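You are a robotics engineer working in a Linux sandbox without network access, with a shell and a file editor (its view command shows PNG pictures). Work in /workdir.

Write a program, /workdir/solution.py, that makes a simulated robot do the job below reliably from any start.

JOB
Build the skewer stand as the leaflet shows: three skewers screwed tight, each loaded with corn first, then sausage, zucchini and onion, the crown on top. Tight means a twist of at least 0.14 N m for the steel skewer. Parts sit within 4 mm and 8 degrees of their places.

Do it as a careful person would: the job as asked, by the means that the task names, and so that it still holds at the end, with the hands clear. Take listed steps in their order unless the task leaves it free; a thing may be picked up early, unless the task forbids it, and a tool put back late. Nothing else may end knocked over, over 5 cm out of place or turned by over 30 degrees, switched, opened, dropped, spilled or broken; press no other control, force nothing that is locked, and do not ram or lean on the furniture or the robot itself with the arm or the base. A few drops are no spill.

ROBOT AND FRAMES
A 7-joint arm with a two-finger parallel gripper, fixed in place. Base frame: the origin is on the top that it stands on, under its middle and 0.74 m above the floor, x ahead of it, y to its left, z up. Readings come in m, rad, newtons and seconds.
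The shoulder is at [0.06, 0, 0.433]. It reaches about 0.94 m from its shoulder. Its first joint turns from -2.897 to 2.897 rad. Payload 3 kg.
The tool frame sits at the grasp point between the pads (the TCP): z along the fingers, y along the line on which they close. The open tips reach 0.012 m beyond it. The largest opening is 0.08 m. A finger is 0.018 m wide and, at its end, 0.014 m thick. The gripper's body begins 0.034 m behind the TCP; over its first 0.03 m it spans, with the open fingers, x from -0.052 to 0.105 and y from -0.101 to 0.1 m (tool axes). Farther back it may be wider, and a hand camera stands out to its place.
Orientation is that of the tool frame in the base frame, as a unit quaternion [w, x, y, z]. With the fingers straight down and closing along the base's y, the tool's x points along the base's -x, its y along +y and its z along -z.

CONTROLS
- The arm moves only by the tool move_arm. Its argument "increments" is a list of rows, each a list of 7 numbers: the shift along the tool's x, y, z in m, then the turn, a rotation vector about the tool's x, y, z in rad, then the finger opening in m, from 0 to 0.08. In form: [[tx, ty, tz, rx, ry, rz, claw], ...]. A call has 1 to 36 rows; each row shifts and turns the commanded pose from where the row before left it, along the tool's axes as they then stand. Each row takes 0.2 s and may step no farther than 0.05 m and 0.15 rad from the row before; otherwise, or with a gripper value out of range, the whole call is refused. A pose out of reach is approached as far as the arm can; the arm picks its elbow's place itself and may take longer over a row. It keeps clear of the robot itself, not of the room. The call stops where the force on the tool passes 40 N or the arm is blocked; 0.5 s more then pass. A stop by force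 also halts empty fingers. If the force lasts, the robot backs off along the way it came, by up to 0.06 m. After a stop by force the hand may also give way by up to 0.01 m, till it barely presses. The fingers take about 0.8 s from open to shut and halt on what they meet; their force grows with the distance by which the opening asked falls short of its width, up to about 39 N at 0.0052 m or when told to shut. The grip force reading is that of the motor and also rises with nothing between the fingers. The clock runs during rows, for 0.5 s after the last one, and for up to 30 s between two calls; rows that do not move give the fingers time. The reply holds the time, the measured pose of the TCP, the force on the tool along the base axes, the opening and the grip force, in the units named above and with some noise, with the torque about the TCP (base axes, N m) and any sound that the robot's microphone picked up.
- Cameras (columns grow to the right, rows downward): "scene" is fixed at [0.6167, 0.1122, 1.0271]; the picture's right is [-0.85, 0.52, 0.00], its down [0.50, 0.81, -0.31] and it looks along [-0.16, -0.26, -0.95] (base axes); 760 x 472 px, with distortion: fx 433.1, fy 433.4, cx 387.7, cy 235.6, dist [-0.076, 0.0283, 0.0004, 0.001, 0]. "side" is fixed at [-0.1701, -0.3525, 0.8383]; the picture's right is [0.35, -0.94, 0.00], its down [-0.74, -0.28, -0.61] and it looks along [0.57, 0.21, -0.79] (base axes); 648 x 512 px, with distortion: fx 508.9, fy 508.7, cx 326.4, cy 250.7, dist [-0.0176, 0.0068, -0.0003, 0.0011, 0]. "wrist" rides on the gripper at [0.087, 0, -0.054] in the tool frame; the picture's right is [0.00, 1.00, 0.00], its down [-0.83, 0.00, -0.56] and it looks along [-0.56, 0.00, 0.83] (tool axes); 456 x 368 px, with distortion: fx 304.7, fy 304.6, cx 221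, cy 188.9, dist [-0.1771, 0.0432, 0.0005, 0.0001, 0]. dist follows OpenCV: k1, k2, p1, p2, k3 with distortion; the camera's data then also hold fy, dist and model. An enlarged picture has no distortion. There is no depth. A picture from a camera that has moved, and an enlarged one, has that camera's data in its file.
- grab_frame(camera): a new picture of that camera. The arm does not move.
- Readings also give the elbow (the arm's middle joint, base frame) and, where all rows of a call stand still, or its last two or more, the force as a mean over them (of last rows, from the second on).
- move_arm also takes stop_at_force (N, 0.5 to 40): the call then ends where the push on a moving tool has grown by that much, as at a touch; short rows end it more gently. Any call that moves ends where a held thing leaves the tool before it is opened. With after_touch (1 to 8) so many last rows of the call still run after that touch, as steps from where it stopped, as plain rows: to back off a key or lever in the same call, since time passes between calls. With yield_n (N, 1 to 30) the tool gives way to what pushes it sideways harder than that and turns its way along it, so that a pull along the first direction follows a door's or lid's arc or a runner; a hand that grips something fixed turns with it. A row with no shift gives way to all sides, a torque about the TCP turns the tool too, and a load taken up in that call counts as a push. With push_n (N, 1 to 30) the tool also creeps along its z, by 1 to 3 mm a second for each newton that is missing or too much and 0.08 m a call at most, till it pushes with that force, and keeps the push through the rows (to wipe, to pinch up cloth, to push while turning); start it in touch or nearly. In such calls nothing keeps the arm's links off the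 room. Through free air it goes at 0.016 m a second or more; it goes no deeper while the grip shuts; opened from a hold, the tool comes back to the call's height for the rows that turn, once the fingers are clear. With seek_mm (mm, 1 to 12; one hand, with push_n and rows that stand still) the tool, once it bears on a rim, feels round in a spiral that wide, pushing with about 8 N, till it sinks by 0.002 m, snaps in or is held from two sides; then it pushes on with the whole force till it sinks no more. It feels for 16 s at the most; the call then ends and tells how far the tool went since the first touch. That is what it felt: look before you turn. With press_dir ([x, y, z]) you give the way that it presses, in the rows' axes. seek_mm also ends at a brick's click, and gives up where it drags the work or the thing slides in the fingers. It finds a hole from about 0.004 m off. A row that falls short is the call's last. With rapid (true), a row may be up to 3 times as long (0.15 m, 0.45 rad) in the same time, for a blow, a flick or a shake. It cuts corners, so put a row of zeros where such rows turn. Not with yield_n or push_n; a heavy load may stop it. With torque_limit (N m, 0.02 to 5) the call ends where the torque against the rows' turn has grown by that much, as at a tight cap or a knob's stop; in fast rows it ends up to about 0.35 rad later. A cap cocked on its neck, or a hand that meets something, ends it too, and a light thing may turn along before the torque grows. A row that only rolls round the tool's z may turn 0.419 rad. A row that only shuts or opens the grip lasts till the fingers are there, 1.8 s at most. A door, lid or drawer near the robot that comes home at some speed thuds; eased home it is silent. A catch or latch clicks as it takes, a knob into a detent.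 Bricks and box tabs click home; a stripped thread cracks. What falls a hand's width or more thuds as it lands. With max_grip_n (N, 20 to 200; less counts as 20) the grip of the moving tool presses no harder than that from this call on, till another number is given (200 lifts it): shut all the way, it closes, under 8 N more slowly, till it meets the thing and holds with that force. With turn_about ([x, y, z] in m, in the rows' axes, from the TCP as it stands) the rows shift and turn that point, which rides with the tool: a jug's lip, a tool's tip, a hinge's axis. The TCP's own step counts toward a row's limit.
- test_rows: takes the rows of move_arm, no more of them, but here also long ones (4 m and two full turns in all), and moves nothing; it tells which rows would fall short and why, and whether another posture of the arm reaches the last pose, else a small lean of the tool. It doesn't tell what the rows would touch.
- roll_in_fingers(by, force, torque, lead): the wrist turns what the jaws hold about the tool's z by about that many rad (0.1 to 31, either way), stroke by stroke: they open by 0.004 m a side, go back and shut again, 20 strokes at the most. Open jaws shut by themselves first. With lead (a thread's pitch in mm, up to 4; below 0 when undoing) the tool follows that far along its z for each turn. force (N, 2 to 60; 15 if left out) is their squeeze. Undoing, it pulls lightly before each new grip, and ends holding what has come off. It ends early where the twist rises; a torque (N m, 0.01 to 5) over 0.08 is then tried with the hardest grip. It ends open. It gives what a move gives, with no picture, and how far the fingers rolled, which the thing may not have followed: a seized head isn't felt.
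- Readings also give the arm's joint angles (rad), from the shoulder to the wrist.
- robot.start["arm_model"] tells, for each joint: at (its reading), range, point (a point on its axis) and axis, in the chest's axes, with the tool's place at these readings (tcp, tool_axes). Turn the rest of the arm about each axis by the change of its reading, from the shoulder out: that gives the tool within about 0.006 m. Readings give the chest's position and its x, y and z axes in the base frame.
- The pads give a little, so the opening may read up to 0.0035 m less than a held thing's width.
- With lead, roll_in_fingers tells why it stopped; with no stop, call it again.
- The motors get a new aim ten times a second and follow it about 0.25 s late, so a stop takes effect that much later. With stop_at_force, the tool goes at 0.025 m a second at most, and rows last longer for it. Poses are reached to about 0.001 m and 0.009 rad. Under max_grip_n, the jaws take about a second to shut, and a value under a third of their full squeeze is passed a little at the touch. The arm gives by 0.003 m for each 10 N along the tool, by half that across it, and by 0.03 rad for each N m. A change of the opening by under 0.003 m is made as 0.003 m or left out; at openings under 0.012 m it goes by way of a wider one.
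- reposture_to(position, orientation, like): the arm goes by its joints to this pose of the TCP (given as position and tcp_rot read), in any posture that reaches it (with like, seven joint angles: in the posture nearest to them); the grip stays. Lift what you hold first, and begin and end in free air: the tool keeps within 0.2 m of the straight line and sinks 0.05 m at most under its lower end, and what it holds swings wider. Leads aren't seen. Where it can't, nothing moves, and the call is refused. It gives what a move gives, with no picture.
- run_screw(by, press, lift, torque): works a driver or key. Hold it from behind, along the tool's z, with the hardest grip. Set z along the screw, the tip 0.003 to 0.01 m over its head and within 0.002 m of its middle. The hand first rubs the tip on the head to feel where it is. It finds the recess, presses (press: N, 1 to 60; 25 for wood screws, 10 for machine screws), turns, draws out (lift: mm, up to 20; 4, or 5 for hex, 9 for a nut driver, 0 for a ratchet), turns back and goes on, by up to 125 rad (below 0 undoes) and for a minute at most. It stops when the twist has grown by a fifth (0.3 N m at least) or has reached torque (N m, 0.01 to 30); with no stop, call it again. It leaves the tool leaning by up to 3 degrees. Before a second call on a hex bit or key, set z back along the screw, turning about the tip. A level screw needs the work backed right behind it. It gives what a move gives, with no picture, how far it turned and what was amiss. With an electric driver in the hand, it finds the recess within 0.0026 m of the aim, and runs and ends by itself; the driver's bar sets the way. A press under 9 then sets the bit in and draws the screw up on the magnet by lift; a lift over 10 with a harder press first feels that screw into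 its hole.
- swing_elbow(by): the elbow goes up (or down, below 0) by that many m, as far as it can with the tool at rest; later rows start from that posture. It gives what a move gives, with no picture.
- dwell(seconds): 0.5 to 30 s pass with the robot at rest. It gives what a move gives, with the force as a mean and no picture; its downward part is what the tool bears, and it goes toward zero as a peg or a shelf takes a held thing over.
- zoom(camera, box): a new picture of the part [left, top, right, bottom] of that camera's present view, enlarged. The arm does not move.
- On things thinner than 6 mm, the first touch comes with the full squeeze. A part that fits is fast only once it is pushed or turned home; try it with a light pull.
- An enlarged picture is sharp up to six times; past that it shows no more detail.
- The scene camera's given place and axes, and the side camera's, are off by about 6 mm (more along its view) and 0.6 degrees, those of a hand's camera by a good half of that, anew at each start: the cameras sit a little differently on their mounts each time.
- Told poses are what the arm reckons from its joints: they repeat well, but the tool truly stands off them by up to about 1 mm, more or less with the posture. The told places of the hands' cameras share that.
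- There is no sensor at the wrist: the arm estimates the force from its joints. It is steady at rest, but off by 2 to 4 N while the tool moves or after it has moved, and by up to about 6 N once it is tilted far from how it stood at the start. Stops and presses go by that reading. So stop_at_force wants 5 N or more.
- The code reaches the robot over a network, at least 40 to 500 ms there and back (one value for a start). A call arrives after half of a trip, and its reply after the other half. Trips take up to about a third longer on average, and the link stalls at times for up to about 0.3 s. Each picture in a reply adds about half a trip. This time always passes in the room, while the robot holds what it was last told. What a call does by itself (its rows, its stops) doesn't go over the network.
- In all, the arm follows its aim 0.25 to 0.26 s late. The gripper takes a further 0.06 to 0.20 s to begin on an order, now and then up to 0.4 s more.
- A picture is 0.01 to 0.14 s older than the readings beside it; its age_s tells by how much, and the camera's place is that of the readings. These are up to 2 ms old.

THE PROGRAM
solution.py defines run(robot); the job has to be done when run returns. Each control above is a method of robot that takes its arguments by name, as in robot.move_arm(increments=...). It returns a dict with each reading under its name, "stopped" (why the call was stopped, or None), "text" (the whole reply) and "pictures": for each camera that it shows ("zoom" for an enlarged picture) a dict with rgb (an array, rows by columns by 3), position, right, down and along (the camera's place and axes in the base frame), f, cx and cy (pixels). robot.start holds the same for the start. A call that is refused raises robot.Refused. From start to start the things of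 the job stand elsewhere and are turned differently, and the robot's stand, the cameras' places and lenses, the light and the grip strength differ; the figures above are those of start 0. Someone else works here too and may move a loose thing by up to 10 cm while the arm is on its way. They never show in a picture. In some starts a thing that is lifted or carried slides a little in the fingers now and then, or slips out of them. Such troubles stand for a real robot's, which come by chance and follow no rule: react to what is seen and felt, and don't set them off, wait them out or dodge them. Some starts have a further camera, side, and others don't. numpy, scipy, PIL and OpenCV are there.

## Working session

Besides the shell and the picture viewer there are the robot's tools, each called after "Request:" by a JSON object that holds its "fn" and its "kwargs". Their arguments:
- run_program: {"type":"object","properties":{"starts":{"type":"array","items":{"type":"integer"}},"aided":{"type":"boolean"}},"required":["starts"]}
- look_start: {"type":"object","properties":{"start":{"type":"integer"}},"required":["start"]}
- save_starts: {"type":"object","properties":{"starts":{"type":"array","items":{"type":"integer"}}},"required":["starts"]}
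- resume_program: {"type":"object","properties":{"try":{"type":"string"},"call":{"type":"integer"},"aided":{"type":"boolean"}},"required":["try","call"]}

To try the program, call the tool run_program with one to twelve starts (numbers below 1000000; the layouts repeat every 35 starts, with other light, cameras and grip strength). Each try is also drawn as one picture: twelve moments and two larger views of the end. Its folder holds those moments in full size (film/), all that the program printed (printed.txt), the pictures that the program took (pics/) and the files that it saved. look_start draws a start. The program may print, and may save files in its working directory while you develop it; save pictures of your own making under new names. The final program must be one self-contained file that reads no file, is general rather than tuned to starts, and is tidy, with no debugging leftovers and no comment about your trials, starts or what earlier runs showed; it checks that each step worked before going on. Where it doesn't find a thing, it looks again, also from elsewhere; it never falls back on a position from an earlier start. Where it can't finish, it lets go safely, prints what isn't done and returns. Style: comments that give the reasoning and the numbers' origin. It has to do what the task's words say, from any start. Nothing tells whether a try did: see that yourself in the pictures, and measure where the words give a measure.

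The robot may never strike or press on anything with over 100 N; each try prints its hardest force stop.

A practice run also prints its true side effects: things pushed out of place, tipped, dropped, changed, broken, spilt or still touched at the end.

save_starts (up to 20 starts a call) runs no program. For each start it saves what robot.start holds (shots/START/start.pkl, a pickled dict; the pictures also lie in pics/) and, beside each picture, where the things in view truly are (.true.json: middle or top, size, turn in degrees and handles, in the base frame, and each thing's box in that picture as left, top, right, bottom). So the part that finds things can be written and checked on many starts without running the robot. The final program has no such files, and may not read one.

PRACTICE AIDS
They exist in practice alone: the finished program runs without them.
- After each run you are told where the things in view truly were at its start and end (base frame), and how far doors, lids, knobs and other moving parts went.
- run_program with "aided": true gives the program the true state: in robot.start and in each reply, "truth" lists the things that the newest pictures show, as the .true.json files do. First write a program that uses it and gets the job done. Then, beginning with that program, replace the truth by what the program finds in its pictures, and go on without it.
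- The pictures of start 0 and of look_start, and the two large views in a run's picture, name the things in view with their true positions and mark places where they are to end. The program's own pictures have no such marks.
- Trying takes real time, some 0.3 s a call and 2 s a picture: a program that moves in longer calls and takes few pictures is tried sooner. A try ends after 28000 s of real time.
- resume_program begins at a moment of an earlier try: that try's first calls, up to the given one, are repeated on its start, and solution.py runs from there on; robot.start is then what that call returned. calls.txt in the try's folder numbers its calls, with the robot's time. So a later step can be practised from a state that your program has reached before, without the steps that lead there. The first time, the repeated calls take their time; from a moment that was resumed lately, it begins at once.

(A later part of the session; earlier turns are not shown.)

```bash
cd /workdir; cat src/h_plan.py
```

```text
# ---------------------------------------------------------------------------- planning

SEATED, THREAD_START = 0.014, 0.017  # underside of a skewer that is screwed home, or only set on
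TIPS = SEATED + SKEWER_LENGTH
HOVER = 0.21  # with the TCP this high, the fingers pass 0.028 over the tips
NEAR = 0.045  # the last look is taken this far before a grip
ABOVE = 0.008  # a held part is lined up this far over what it goes on
RELEASE = 0.012  # the fingers open this much wider than a part to let it go
ENOUGH, LEAST = 0.012, 0.002  # a gap that covers all errors of the plan, and the least that is tried
REGRIP = 0.008  # what it costs, weighed as lost gap, to set a part down and take it anew
# Height of the TCP over a part's underside, and the width held there. The fingertips stay
# 0.004 over the table; a skewer's tip stays 0.015 short of the hand's body.
GRIPS = {"skewer": (0.136, 2 * ROD_RADIUS), "crown": (0.025, 2 * KNOB_RADIUS),
         **{kind: (0.016, 2 * food.radius) for kind, food in FOODS.items()}}
YAWS = np.array([pose(turn=angle * UP) for angle in np.radians(np.arange(0, 360, 7.5))])
NEEDED = {"skewer": 3, **{kind: 3 for kind in FOODS}, "crown": 1}
SURE = 0.6  # belief in a part: one close look at a real one gives about this, a false one far less
Plan = namedtuple("Plan", "gap path opening sweep", defaults=[0.0])  # the path runs from the goal back up


class Part:
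    """A part and its pose: in the base frame, or in tool axes while it is held."""

    def __init__(self, kind, frame, belief=1.0):
        self.kind, self.pose, self.belief = kind, frame, belief
        self.seen_from = np.inf  # the distance of the look that gave the pose

    @property
    def spot(self):
        return self.pose[:3, 3]


def backed(tools, directions, distance):
    result = np.array(tools)
    result[..., :3, 3] += directions * distance
    return result


def risen(tools, directions, height):
    return backed(tools, directions, (height - tools[..., 2, 3:]).clip(0) / directions[..., 2:])


def ways_out(tools, height=HOVER):
    """Paths from these poses up to a height: along the fingers, straight up, or outward."""
    along, up = -tools[:, :3, 2], np.broadcast_to(UP, (len(tools), 3))
    outward = unit(UP + unit((tools[:, :3, 3] - SHOULDER) * [1, 1, 0]))
    paths = []
    for first, then in ((along, along), (along, up), (up, up), (along, outward)):
        near = backed(tools, first, NEAR)
        top = risen(near, then, height)
        stops = [tools + (near - tools) * share for share in (0, 0.5, 1)]
        paths.append(np.stack(stops + [near + (top - near) * share for share in (0.25, 0.5, 0.75, 1)], 1))
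    return np.concatenate(paths)


def descents(tools, drop):
    """Upright paths of this length that end in these poses."""
    return np.stack([backed(tools, UP, rise) for rise in np.linspace(0, drop, 2 + int(drop / 0.03))], 1)


def strain(arm):
    """What a posture near the ends of the arm's twist or reach costs, weighed as lost gap."""
    return (0.003 * ramp(abs(wrap(arm.twist - TWIST_MIDDLE)), TWIST_PLAY - 0.5, TWIST_PLAY)
            + 0.006 * (ramp(arm.span, 0.69, arm.STRETCHED) + ramp(arm.span, 0.26, 0.22)))


def best_first(found):
    return [plan for _, plan in sorted(found, key=lambda one: -one[0]) if plan.gap > LEAST]


class Layout:
    """What is known to be where, and the ways for the hand between it."""

    def __init__(self, room, pan=None):
        self.room, self.pan = room, pan
        self.loose = []
        self.stacks = [[], [], []]  # the kinds on each stud, from the bottom up

    def stud(self, index, height=0.0):
        """The stud opposite the handle is the first."""
        return self.pan @ pose(STUD_CIRCLE * level(np.pi + index * TURN / 3) + height * UP)

    def built(self, index):
        """The parts on a stud, and the height at which the next slice comes to rest."""
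        parts, height = [], SEATED
        for kind in self.stacks[index]:
            parts.append(Part(kind, self.stud(index, height)))
            height += FOODS[kind].height if kind in FOODS else FOOT_HEIGHT
        return parts, height

    def likely(self):
        """The loose parts that are sure, and as many doubtful ones as are still missing."""
        parts = []
        for kind, count in NEEDED.items():
            missing = count - sum(stack.count(kind) for stack in self.stacks)
            known = sorted((part for part in self.loose if part.kind == kind), key=lambda part: -part.belief)
            parts += [part for rank, part in enumerate(known) if part.belief >= SURE or rank < missing]
        return parts

    def points(self, without=None):
        """Points on everything but one loose part, or but what is on the stud of that number."""
        parts = [part for part in self.likely() if part is not without]
        parts += [part for index in range(3) if index != without for part in self.built(index)[0]]
        parts += [] if self.pan is None else [Part("pan", self.pan)]
        return np.vstack([np.zeros((0, 3))] + [place(part.pose, part_points(part.kind)) for part in parts])

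    def gaps(self, paths, opening, held=None, without=None):
        """The least gap along each path; -1 where the joints or the table forbid it."""
        hand, count = hand_boxes(opening), paths.shape[1]
        free = least_over_corners(self.room.headroom, paths[:, 0], hand) > 0.0015
        free &= Posture(paths.reshape(-1, 4, 4)).possible().reshape(-1, count).all(1)
        gaps = np.full(len(paths), -1.0)
        if free.any():
            boxes = hand + (part_boxes(held.kind, held.pose) if held else [])
            tools = paths[free].reshape(-1, 4, 4)
            gaps[free] = self.room.clearance(tools, boxes, self.points(without)).reshape(-1, count).min(1)
        return gaps

    def ranked(self, paths, opening, cost, like, **options):
        """Plans for these paths with their merits, best first.

        A gap counts up to ENOUGH. Between equals, little turning from the pose like wins.
        """
        gaps, arm = self.gaps(paths, opening, **options), Posture(paths[:, 0])
        merit = np.minimum(gaps, ENOUGH) + 0.1 * gaps - cost - strain(arm)
        merit -= 0.0003 * np.linalg.norm(paths[:, 0, :3, :3] - like[:3, :3], axis=(1, 2))
        return [(merit[k], Plan(gaps[k], paths[k], opening)) for k in np.argsort(-merit)[:6] if gaps[k] > -1]

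    def plan_take(self, part, like, suits):
        """Ways to grip a part, best first; suits tells whether a held part can be put on so.

        The hand leans only as far as it must: for reach, or to clear a wall or the robot.
        A slice at the very end of the reach is taken a little high and short of its middle.
        """
        height, width = GRIPS[part.kind]
        opening, found = min(width + 0.018, 0.08), []
        # On the skewers the fingers must stand between the crown's arms.
        yaws = YAWS[::8] if part.kind == "crown" else YAWS
        for lean in (0, 0.15, 0.3, 0.45, 0.6, 0.75):
            if any(merit > ENOUGH + 0.001 - 0.008 * lean for merit, _ in found):
                break
            spots = [(0, 0)] + ([(0, 0.004), (0.004, 0.004)] if part.kind in FOODS else [])
            for pitch, (short, high) in product({lean, -min(lean, 0.45)}, spots):
                rise = 0 if part.kind == "skewer" else max(high, 0.006 * np.sin(lean))
                grip = pose((short, 0, height + rise)) @ FINGERS_DOWN @ pose(turn=(0, pitch, 0))
                cost = 0.008 * lean + 0.5 * (short + high) + REGRIP * (not suits(Part(part.kind, inverse(grip))))
                found += self.ranked(ways_out(part.pose @ yaws @ grip), opening, cost, like, without=part)
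        return best_first(found)

    def adapted(self, plan, planned, part):
        """A plan to take a part, moved to the part's newest pose; None if it is no longer good there."""
        middle = GRIPS[part.kind][0] * UP
        turn = rotation_vector(part.pose @ inverse(planned))
        if part.kind != "crown":
            turn = np.cross(planned[:3, 2], part.pose[:3, 2])
        change = pose(place(part.pose, middle), turn) @ pose(-place(planned, middle))
        path = change @ plan.path
        gap = self.gaps(path[None], plan.opening, without=part)[0]
        good = gap > max(LEAST, min(plan.gap, ENOUGH) - 0.004) and np.linalg.norm(turn) < 0.1
        return plan._replace(gap=gap, path=path) if good and apart(part.spot, planned[:3, 3]) < 0.02 else None

    def plan_put(self, held, goal, entry, like, **options):
        """Ways to lower a held part straight down to a goal, from just over the height entry."""
        tools = goal @ (THIRDS if held.kind == "crown" else YAWS) @ inverse(held.pose)
        paths = descents(tools, entry + ABOVE - goal[2, 3])
        # With the camera over the stand, the stacks would hide the pan's outline.
        inward = unit((self.pan - goal)[:3, 3] * [1, 1, 0]) * (held.kind != "crown")
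        cost = 0.002 * (tools[:, :3, 0] @ inward).clip(0)
        return best_first(self.ranked(paths, GRIPS[held.kind][1] + RELEASE, cost, like, **options))

    def plan_load(self, held, index, like):
        """Ways to thread a slice on a skewer, till the tip is 0.01 short of the hand's body, or the crown on all."""
        if held.kind == "crown":
            return self.plan_put(held, self.pan @ pose(self.built(0)[1] * UP, np.pi * UP), TIPS, like)
        depth = 0.024 + inverse(held.pose)[2, 3]
        return self.plan_put(held, self.stud(index, TIPS - depth), TIPS, like, without=index)

    def plan_turn(self, index, grip, drop, opening, sweeps):
        """Ways to come down by drop to a grip (in a stud's axes) and turn clockwise about the stud.

        Of the sweeps given (as steps of YAWS), a longer one wins if there is room for it.
        """
        paths = descents(self.stud(index) @ YAWS[::-1] @ grip, drop)
        gaps, arm = self.gaps(paths, opening, without=index), Posture(paths[:, 0])
        # A folded arm, or a wrist that is nearly straight, makes the elbow swing aside.
        ease = np.minimum(gaps, ENOUGH) + 0.1 * gaps - strain(arm) - 0.003 * ramp(arm.span, 0.34, 0.22)
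        ease -= 0.002 * ramp(arm.wrist_bend, 0.6, -0.2)
        found = []
        for sweep in sweeps:
            least_gap, least_ease = (np.min([np.roll(values, -k) for k in range(sweep + 1)], 0)
                                     for values in (gaps, ease))
            first, angle = least_ease.argmax(), sweep * TURN / len(YAWS)
            found.append((least_ease[first] + 0.003 * np.log(angle), Plan(least_gap[first], paths[first], opening, angle)))
        return found

    def plan_strokes(self, held, index):
        """Ways to set a held skewer on its stud and spin it down by its rod, best first."""
        grip = pose(THREAD_START * UP) @ inverse(held.pose)
        return best_first(self.plan_turn(index, grip, STUD_TOP + ABOVE - THREAD_START, 0.02, range(8, 37, 4)))

    def plan_tighten(self, index):
        """Ways to grip a skewer's foot and turn it by up to 15 degrees, best first.

        The hand leans by 32 degrees, so that the rod passes in front of its body, and by 7
        degrees to either side, so that it passes beside the camera's stalk.
        """
        found = []
        for side in (-1, 1):
            turn = Rotation.align_vectors([UP, (1, 0, 0)], [unit(np.array([0.62, 0.14 * side, -1])), (1, 0, 0)],
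                                          weights=[np.inf, 1])[0].as_matrix()
            grip = pose(0.025 * UP, turn) @ pose((-0.003, 0, -0.009))
            found += self.plan_turn(index, grip, HOVER - 0.025, 0.04, [2])
        return best_first(found)

    def route(self, start, goal, opening, held=None):
        """Poses from one place over the table to another: the lowest arc with room to spare."""
        a, b = polar(start), polar(goal)
        hang = max(0.012, GRIPS[held.kind][0]) if held else 0.012
        ends = self.gaps(np.array([[start], [goal]]), opening, held)
        best_gap, best = -np.inf, None
        for height, (inner, outer), upright in product(
                (TIPS + hang + 0.025, 0.29, 0.35, 0.43), ((0, 1), (0.36, 0.6), (0.38, 0.42)), (1, 0)):
            vias = [from_polar([angle, np.clip(radius, inner, outer), max(z, height), twist, *np.multiply(lean, upright)])
                    for angle, radius, z, twist, *lean in (a, b)]
            path = arc(start, vias[0]) + arc(*vias) + arc(vias[1], goal)
            gap = self.gaps(np.array(path)[:, None], opening, held).min()
            if gap > best_gap + 0.001:
                best_gap, best = gap, path
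            if gap >= min([0.025, *(ends[ends > -1] - 0.001)]):
                break
        return Plan(best_gap, best, opening)

    def vantage(self, point, used):
        """A pose from which the camera sees a place well, away from the eyes used before."""
        tools = np.array([
            hand_pose(SHOULDER * [1, 1, 0] + radius * level(bearing(point) + aside) + height * UP, twist, pitch)
            for aside, radius, height, twist, pitch in product(
                (-0.3, 0, 0.3), (0.33, 0.42, 0.51, 0.6), (0.24, 0.31), TURN / 4 * np.arange(-1, 3), (0, 0.3, 0.55))])
        # The camera's place and axis in the tool frame, from the robot's description.
        eyes, axes = tools[:, :3] @ (0.087, 0, -0.054, 1), tools[:, :3, :3] @ (-0.56, 0, 0.83)
        sight = unit(point - eyes)
        cost = np.linalg.norm(point - eyes, axis=1) + 0.8 * (1 - dot(sight, axes)[:, 0]) + 0.6 * (1 + sight[:, 2])
        cost += sum(0.2 * ramp(np.linalg.norm(eyes - eye, axis=1), 0.15, 0.0) for eye in used)
        gaps = self.gaps(tools[:, None], 0.08)
        return next((tools[k] for k in np.argsort(cost) if gaps[k] > 0.025 and self.room.in_line(eyes[k], point)), None)

    def free_places(self, near):
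        """Level places on the table or the board with room for a part and the fingers, nearest first."""
        places = plan_grid(SHOULDER, 0.6, 0.03, 0.0).reshape(-1, 3)
        places = places[ramp(apart(places, SHOULDER), 0.36, 0.56) % 1 > 0]
        places = places[[self.room.on_table(one, 0.1) for one in places]]
        on_board = self.room.board.distance(places) < 0
        beyond = abs(place(inverse(self.room.board.pose), places))[:, :2] - self.room.board.half[:2]
        places[on_board, 2] = BOARD_HEIGHT
        room = np.minimum(cKDTree(self.points()[:, :2]).query(places[:, :2])[0], self.room.distance(places) - 0.06)
        room = np.minimum(room, abs(beyond.max(1)) + 0.01) * (apart(places, self.pan[:3, 3]) > PAN_RADIUS)
        return places[np.argsort(0.05 * apart(places, near) - np.minimum(room, 0.08))]
```

```bash
cd /workdir; cat src/i_scout.py src/j_hand.py
```

```text
# ---------------------------------------------------------------------------- finding things


class Setback(Exception):
    """A step went wrong in a way that another try may mend."""


def top_of(kind):
    """Height of the face by which a part is known."""
    return FOODS[kind].height if kind in FOODS else {"skewer": FOOT_HEIGHT, "crown": KNOB_TOP}[kind]


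class Scout:
    """Finds the room, the pan and the parts, and keeps track of them."""

    def __init__(self, robot):
        self.robot, self.arm, self.camera = robot, Arm(robot), Camera(robot.start)
        self.layout, self.held = None, None

    def look(self):
        picture = self.robot.grab_frame(camera="wrist")["pictures"]["wrist"]
        return View(picture, self.camera, self.arm.reading["opening"])

    def move(self, poses, **options):
        if not self.arm.follow(list(poses), **options):
            raise Setback(self.arm.reading["stopped"])

    def travel(self, goal):
        route = self.layout.route(self.arm.tool, goal, self.arm.reading["opening"], self.held)
        if route.gap < LEAST:
            raise Setback("there is no clear way")
        self.move(route.path, rest=2)

    def raise_elbow(self):
        """Near the robot the elbow may swing aside and stay there, where the plans do not reckon with it."""
        if abs(self.arm.reading["joint angles"][2]) > 1.0:
            angle, _, _, twist, _, _ = polar(self.arm.tool)
            self.travel(from_polar([angle, 0.4, 0.36, twist, 0, 0]))
            self.arm.swing_to(from_polar([angle, 0.4, 0.36, np.clip(twist, -0.5, 1.0), 0, 0]))

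    def survey(self):
        """Look all round from high up, where nothing stands, then closer where needed."""
        angle, _, _, twist, _, _ = polar(self.arm.tool)
        self.move(arc(self.arm.tool, from_polar([angle, 0.36, 0.42, twist, 0, 0])))
        views = []
        for angle in np.linspace(1, -1, 7) * np.copysign(TURN / 4, angle):
            self.arm.swing_to(hand_pose(SHOULDER * [1, 1, 0] + 0.35 * level(angle) + 0.48 * UP, 0, 0.33))
            views.append(self.look())
        self.camera.wood = wood_colour(views)
        self.layout = Layout(find_room(views))
        self.find_pan(views)
        around = self.circle_pan(HOVER)
        self.calibrate(around, 0.015)
        views += around
        self.layout.room = find_room(views)
        for view in views:
            self.notice(view)
        self.search(NEEDED)
        self.calibrate(around + self.circle_pan(0.1), 0.003)
        self.camera.doubt = 0.002

    def places_to_search(self, first):
        """Each look covers about 0.4 by 0.5 m, so these overlap. A second round looks from elsewhere."""
        grid = place(self.layout.room.corner, list(product((0.15, 0.4, 0.65), (0.15, 0.45, 0.72), [0.0])))
        grid = grid[self.layout.room.distance(grid) > 0]
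        return [*first, *sorted(grid, key=lambda point: apart(point, first[0] if first else self.layout.room.corner[:3, 3]))] * 2

    def looks_round(self, first=()):
        eyes = []
        for point in self.places_to_search(first):
            tool = self.layout.vantage(point, eyes)
            if tool is not None and self.layout.route(self.arm.tool, tool, 0.08, self.held).gap > LEAST:
                self.travel(tool)
                view = self.look()
                eyes.append(view.eye)
                yield view

    def find_pan(self, views):
        room = self.layout.room
        for batch in chain([views], ([view] for view in self.looks_round())):
            found = [one for view in batch for one in spot(view, "pan", *view.footprint(), least=0.4)
                     if room.on_table(one.pose[:3, 3], 0.05) and room.in_line(view.eye, one.pose[:3, 3])]
            if found:
                self.layout.pan = max(found, key=lambda one: one.score).pose
                return
        raise Setback("the pan is nowhere to be seen")

    def circle_pan(self, height):
        """Views of the pan from four sides; the arm cannot hold the hand upright nearer than 0.32."""
        middle = self.layout.pan[:3, 3]
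        middle = middle + max(0, 0.32 - apart(middle, SHOULDER)) * level(bearing(middle))
        twists = sorted((-1.0, 0.6, 2.2, 3.1), reverse=bool(polar(self.arm.tool)[3] > 1))
        views = []
        for twist in twists:
            path = descents(hand_pose(middle + height * UP, twist)[None], HOVER - height)
            if self.layout.gaps(path, 0.08)[0] > ENOUGH:
                self.travel(path[0, -1])
                self.move(path[0, :1], rest=2)
                views.append(self.look())
                self.move(path[0, -1:])
        return views

    def calibrate(self, views, reach):
        """The camera's true seat is the one with which all views put the pan in one place."""
        for within in (reach, 0.003):
            share = within / 0.015
            found = fit(pan_shape, self.layout.pan, views, np.array([4, 4, 0, 0, 0, 40]) * 0.001 * share ** 0.7, within,
                        seat_doubt=np.array([3, 3, 7, 6, 6, 6]) * 0.001 * share ** 0.3)
            self.layout.pan = found.pose
        if found.support < 0.7:
            raise Setback("the views of the pan disagree")

    def hide_stand(self, view):
        for index in range(3):
            for part in self.layout.built(index)[0]:
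                hide_part(view, part.kind, part.pose)

    def plain_sight(self, view, part):
        """Whether a view must show a part, if that is where it is thought to be."""
        top = place(part.pose, top_of(part.kind) * UP)
        return (view.tones(circle(0.028, 0, 12, top)).seen.all() and unit(view.eye - top)[2] > 0.7
                and self.layout.room.in_line(view.eye, top))

    def notice(self, view):
        """Bring the list of loose parts up to date with a view; a near one counts more than a far one."""
        layout = self.layout
        self.hide_stand(view)
        # The corn's pale core looks like a zucchini, so corn goes first where two kinds are seen in one place.
        found = sorted(((one.score + 0.3 * (kind == "corn"), kind, one) for kind in NEEDED
                        for one in spot(view, kind, *view.footprint())), key=lambda entry: -entry[0])
        confirmed = []
        for _, kind, one in found:
            top = place(one.pose, top_of(kind) * UP)
            if (not layout.room.on_table(top, 0.01) or not layout.room.in_line(view.eye, top)
                    or apart(top, layout.pan[:3, 3]) < PAN_RADIUS
                    or any(apart(top, other.spot) < 0.02 for other in confirmed)
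                    or kind == "skewer" and any(apart(top, crown.spot) < STUD_CIRCLE + 0.008  # its rings look like feet
                                                for crown in self.sure_of("crown"))):
                continue
            part = next((old for old in layout.loose if old.kind == kind and apart(old.spot, top) < 0.02), None)
            if part is None:
                part = Part(kind, one.pose, 0.0)
                layout.loose.append(part)
            distance = np.linalg.norm(view.eye - top)
            if distance < part.seen_from or (distance < 0.4 and apart(part.spot, top) > 0.008):
                part.pose, part.seen_from = layout.room.rests(kind, one.pose)[0], distance
            part.belief = min(1.0, part.belief + 1.5 * (one.score - 0.3) * ramp(distance, 1.1, 0.4))
            confirmed.append(part)
        for part in layout.loose:
            if part not in confirmed and self.plain_sight(view, part):
                part.belief -= 0.6 * ramp(np.linalg.norm(view.eye - part.spot), 0.7, 0.35)
        layout.loose = [part for part in layout.loose if part.belief > 0]

    def sure_of(self, kind):
        return [part for part in self.layout.loose if part.kind == kind and part.belief >= SURE]

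    def search(self, wanted, first=()):
        """Look round till so many loose parts of each kind are known; returns whether they are."""
        def complete():
            return all(len(self.sure_of(kind)) >= count for kind, count in wanted.items())

        for view in [] if complete() else self.looks_round(first):
            self.notice(view)
            if complete():
                break
        return complete()

    def locate(self, part, views):
        """Measure a part's pose exactly; returns whether the last view bears it out."""
        lean, yaw = 0.08 * (part.kind in FOODS), 0.05 * (part.kind == "crown")
        rise = 0.0015 * (part.kind != "skewer")  # a skewer is seen from too high up to tell its height
        top = pose(place(part.pose, top_of(part.kind) * UP), part.pose[:3, :3])
        guesses = self.layout.room.rests(part.kind, top) + [part.pose]
        found = max((fit(SHAPES[part.kind], guess, views, (0.003, 0.003, 1.5 * rise, lean, lean, yaw), 0.01)
                     for guess in guesses), key=lambda one: one.support)
        if tilt(found.pose) < 0.07:
            flat = pose(found.pose[:3, 3], heading(found.pose[:3, 0]) * UP)
            found = fit(SHAPES[part.kind], flat, views, (0.001, 0.001, rise, 0, 0, yaw / 4), 0.002)
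        last = fit(SHAPES[part.kind], found.pose, views[-1:], np.zeros(6), 0.0)
        if last.support < 0.45 or last.count < 24:
            return False
        part.pose, part.seen_from = found.pose, 0.0
        return True

    def locate_pan(self, view):
        """Measure the pan anew in a view taken from where the hand is about to work."""
        self.hide_stand(view)
        found = fit(pan_shape, self.layout.pan, [view], (0.001, 0.001, 0, 0, 0, 0.002), 0.003)
        if found.count >= 40 and found.support < 0.5:
            raise Setback("the pan is not where it was")
        if found.count >= 40:
            self.layout.pan = found.pose


# ---------------------------------------------------------------------------- handling parts

# Where a part catches on a rim, it is tried again this far aside (tool axes), on two rings
# round the aim. The camera is least sure along x, so that comes first.
PECKS = [np.zeros(3), *circle(0.0011, 0, 6)[[0, 3, 1, 4, 2, 5]], *circle(0.0022, 0, 10)[[0, 5, 1, 6, 9, 4, 2, 7, 8, 3]]]


def squared(frame, height):
    """A part's pose in tool axes once the flat pads have closed on it at this height."""
    axis = unit(frame[:3, 2] * [1, 0, 1])
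    turn = pose(turn=np.cross(frame[:3, 2], axis)) @ frame
    return pose(place(frame, height * UP) * [1, 0, 1] - height * axis, turn[:3, :3])


class Handler(Scout):
    """Takes parts, watches them in the fingers, and lets them go."""

    def __init__(self, robot):
        super().__init__(robot)
        self.way_out = []  # poses from the present work up to where the hand may travel
        self.in_sight = None  # the held part's pose as the camera measured it last

    def withdraw(self):
        """Go up by the way that was planned, from its nearest pose on."""
        way, self.way_out = list(self.way_out), []
        if way:
            nearest = np.argmin([np.linalg.norm(tool[:3, 3] - self.arm.tool[:3, 3]) for tool in way])
            self.move(way[min(nearest + 1, len(way) - 1):])

    def first_in_reach(self, plans, what):
        for plan in plans[:4]:
            route = self.layout.route(self.arm.tool, plan.path[-1], self.arm.reading["opening"], self.held)
            if route.gap > LEAST and self.arm.reaches(route.path + list(plan.path[::-1])):
                return plan
        raise Setback(f"there is no way to {what}")

    def close_in(self, part, suits):
        """Bring the open fingers to just before a part, looking on the way. Returns the plan."""
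        for _ in range(3):
            plan = self.first_in_reach(self.layout.plan_take(part, self.arm.tool, suits), f"grip the {part.kind}")
            planned = part.pose
            self.arm.opening = 0.08
            self.travel(plan.path[-1])
            views = [self.look()]
            self.notice(views[0])
            if part not in self.layout.loose or part.belief < SURE:
                raise Setback(f"the {part.kind} is not where it was")
            self.locate(part, views)
            plan = self.layout.adapted(plan, planned, part)
            if plan is None:
                continue
            planned, self.way_out, self.arm.opening = part.pose, plan.path, plan.opening
            self.move(plan.path[:1:-1], rest=2)
            views.append(self.look())
            if not self.locate(part, views):
                part.belief /= 2
                raise Setback(f"the {part.kind} is not where it was")
            plan = self.layout.adapted(plan, planned, part)
            if plan is not None:
                self.way_out = plan.path
                return plan
            self.withdraw()
        raise Setback(f"the {part.kind} cannot be approached")

    def take(self, part, suits):
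        plan = self.close_in(part, suits)
        height, width = GRIPS[part.kind]
        self.move(plan.path[1::-1], stop_at_force=TOUCH)
        self.arm.grip(0.0, max_grip_n=20 if part.kind in FOODS else 200)  # food gets the gentlest grip
        self.held = Part(part.kind, squared(inverse(self.arm.tool) @ part.pose, height))
        self.in_sight = self.measure_held(self.look(), self.held.pose, 0.002).pose
        if not self.gripping():
            self.let_go()
            raise Setback(f"the fingers missed the {part.kind}")
        self.layout.loose.remove(part)
        self.withdraw()

    def gripping(self):
        """Whether the opening fits the held part; the pads give by up to 0.0035."""
        return -0.004 < self.arm.reading["opening"] - GRIPS[self.held.kind][1] < 0.003

    def measure_held(self, view, guess, reach):
        doubt = np.array([0.5, 0.5, 0.5, 12, 12, 12 * (self.held.kind == "crown")]) * reach
        if self.held.kind == "skewer":
            doubt[2:5] = 0
        found = fit(SHAPES[self.held.kind], view.tool @ guess, [view], doubt, reach)
        return found._replace(pose=inverse(view.tool) @ found.pose)

    def check_grip(self, view):
        """Compare the held part with how it looked when it was gripped, and follow it if it has slid."""
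        if not self.gripping():
            raise Setback(f"the {self.held.kind} has slipped")
        now = max((self.measure_held(view, self.in_sight, reach) for reach in (0.002, 0.008)), key=lambda one: one.support)
        outline = circle(0.015, top_of(self.held.kind), 8)
        before, after = (view.pixels(place(view.tool @ frame, outline)) for frame in (self.in_sight, now.pose))
        slide = np.linalg.norm(after - before, axis=1).mean() * np.linalg.norm(place(view.tool, now.pose[:3, 3]) - view.eye) / view.focal[0]
        if now.support < 0.4 or slide > 0.002:
            raise Setback(f"the {self.held.kind} has slid in the fingers")
        if slide > 0.0007:
            self.held.pose = squared(now.pose @ inverse(self.in_sight) @ self.held.pose, GRIPS[self.held.kind][0])
            self.in_sight = now.pose

    def let_go(self):
        self.arm.grip(min(GRIPS[self.held.kind][1] + RELEASE, 0.08))
        self.held = None

    def set_down(self):
        """Stand the held part on a free, level place, to take it anew."""
        held = self.held
        for spot_ in self.layout.free_places(self.arm.tool[:3, 3])[:12]:
            yaws = YAWS[:16:4] if held.kind == "crown" else YAWS[:1]
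            plans = [plan for yaw in yaws for plan in self.layout.plan_put(held, pose(spot_) @ yaw, HOVER - GRIPS[held.kind][0], self.arm.tool)]
            plans = [plan for plan in plans if plan.gap > ENOUGH]
            if plans:
                break
        plan = self.first_in_reach(plans, f"set the {held.kind} down")
        self.travel(plan.path[-1])
        self.way_out = plan.path
        self.move([shifted(plan.path[0], 0.025 * UP)])
        self.arm.sink(0.033)
        part = Part(held.kind, self.layout.room.rests(held.kind, self.arm.tool @ held.pose)[0])
        self.let_go()
        self.layout.loose.append(part)
        self.withdraw()

    def lower_onto(self, plan, deep_enough):
        """Line the held part up by eye and lower it along a plan, till its underside is deep enough."""
        on_pan = inverse(self.layout.pan) @ plan.path[0] @ self.held.pose
        drop = plan.path[-1, 2, 3] - plan.path[0, 2, 3]
        self.travel(plan.path[-1])
        self.way_out = descents(plan.path[:1], max(drop, HOVER - plan.path[0, 2, 3]))[0]
        for aside in PECKS:
            view = self.look()
            self.check_grip(view)
            hide_part(view, self.held.kind, view.tool @ self.held.pose)
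            self.locate_pan(view)
            goal = self.layout.pan @ on_pan @ inverse(self.held.pose)
            goal = shifted(goal, goal[:3, :3] @ aside * [1, 1, 0])
            self.arm.steer(self.held.pose[:3, 3], place(goal, self.held.pose[:3, 3]), 4)
            self.arm.sink(self.arm.tool[2, 3] - goal[2, 3], gently=ABOVE)
            if self.gripping() and (self.arm.tool @ self.held.pose)[2, 3] < deep_enough:
                return
            self.move([shifted(goal, (drop + 0.003) * UP), shifted(goal, drop * UP)], rest=1)
        raise Setback(f"the {self.held.kind} does not go on")

    def recover(self):
        """After a setback: get the hand up, and empty."""
        if self.held and not self.gripping():
            kind, below = self.held.kind, self.arm.tool[:3, 3] * [1, 1, 0]
            known = len(self.sure_of(kind))
            self.let_go()
            self.withdraw()
            self.arm.opening = 0.08
            self.search({kind: known + 1}, [below])
        self.withdraw()
        if self.held:
            self.set_down()
        if self.layout:
            self.raise_elbow()
```

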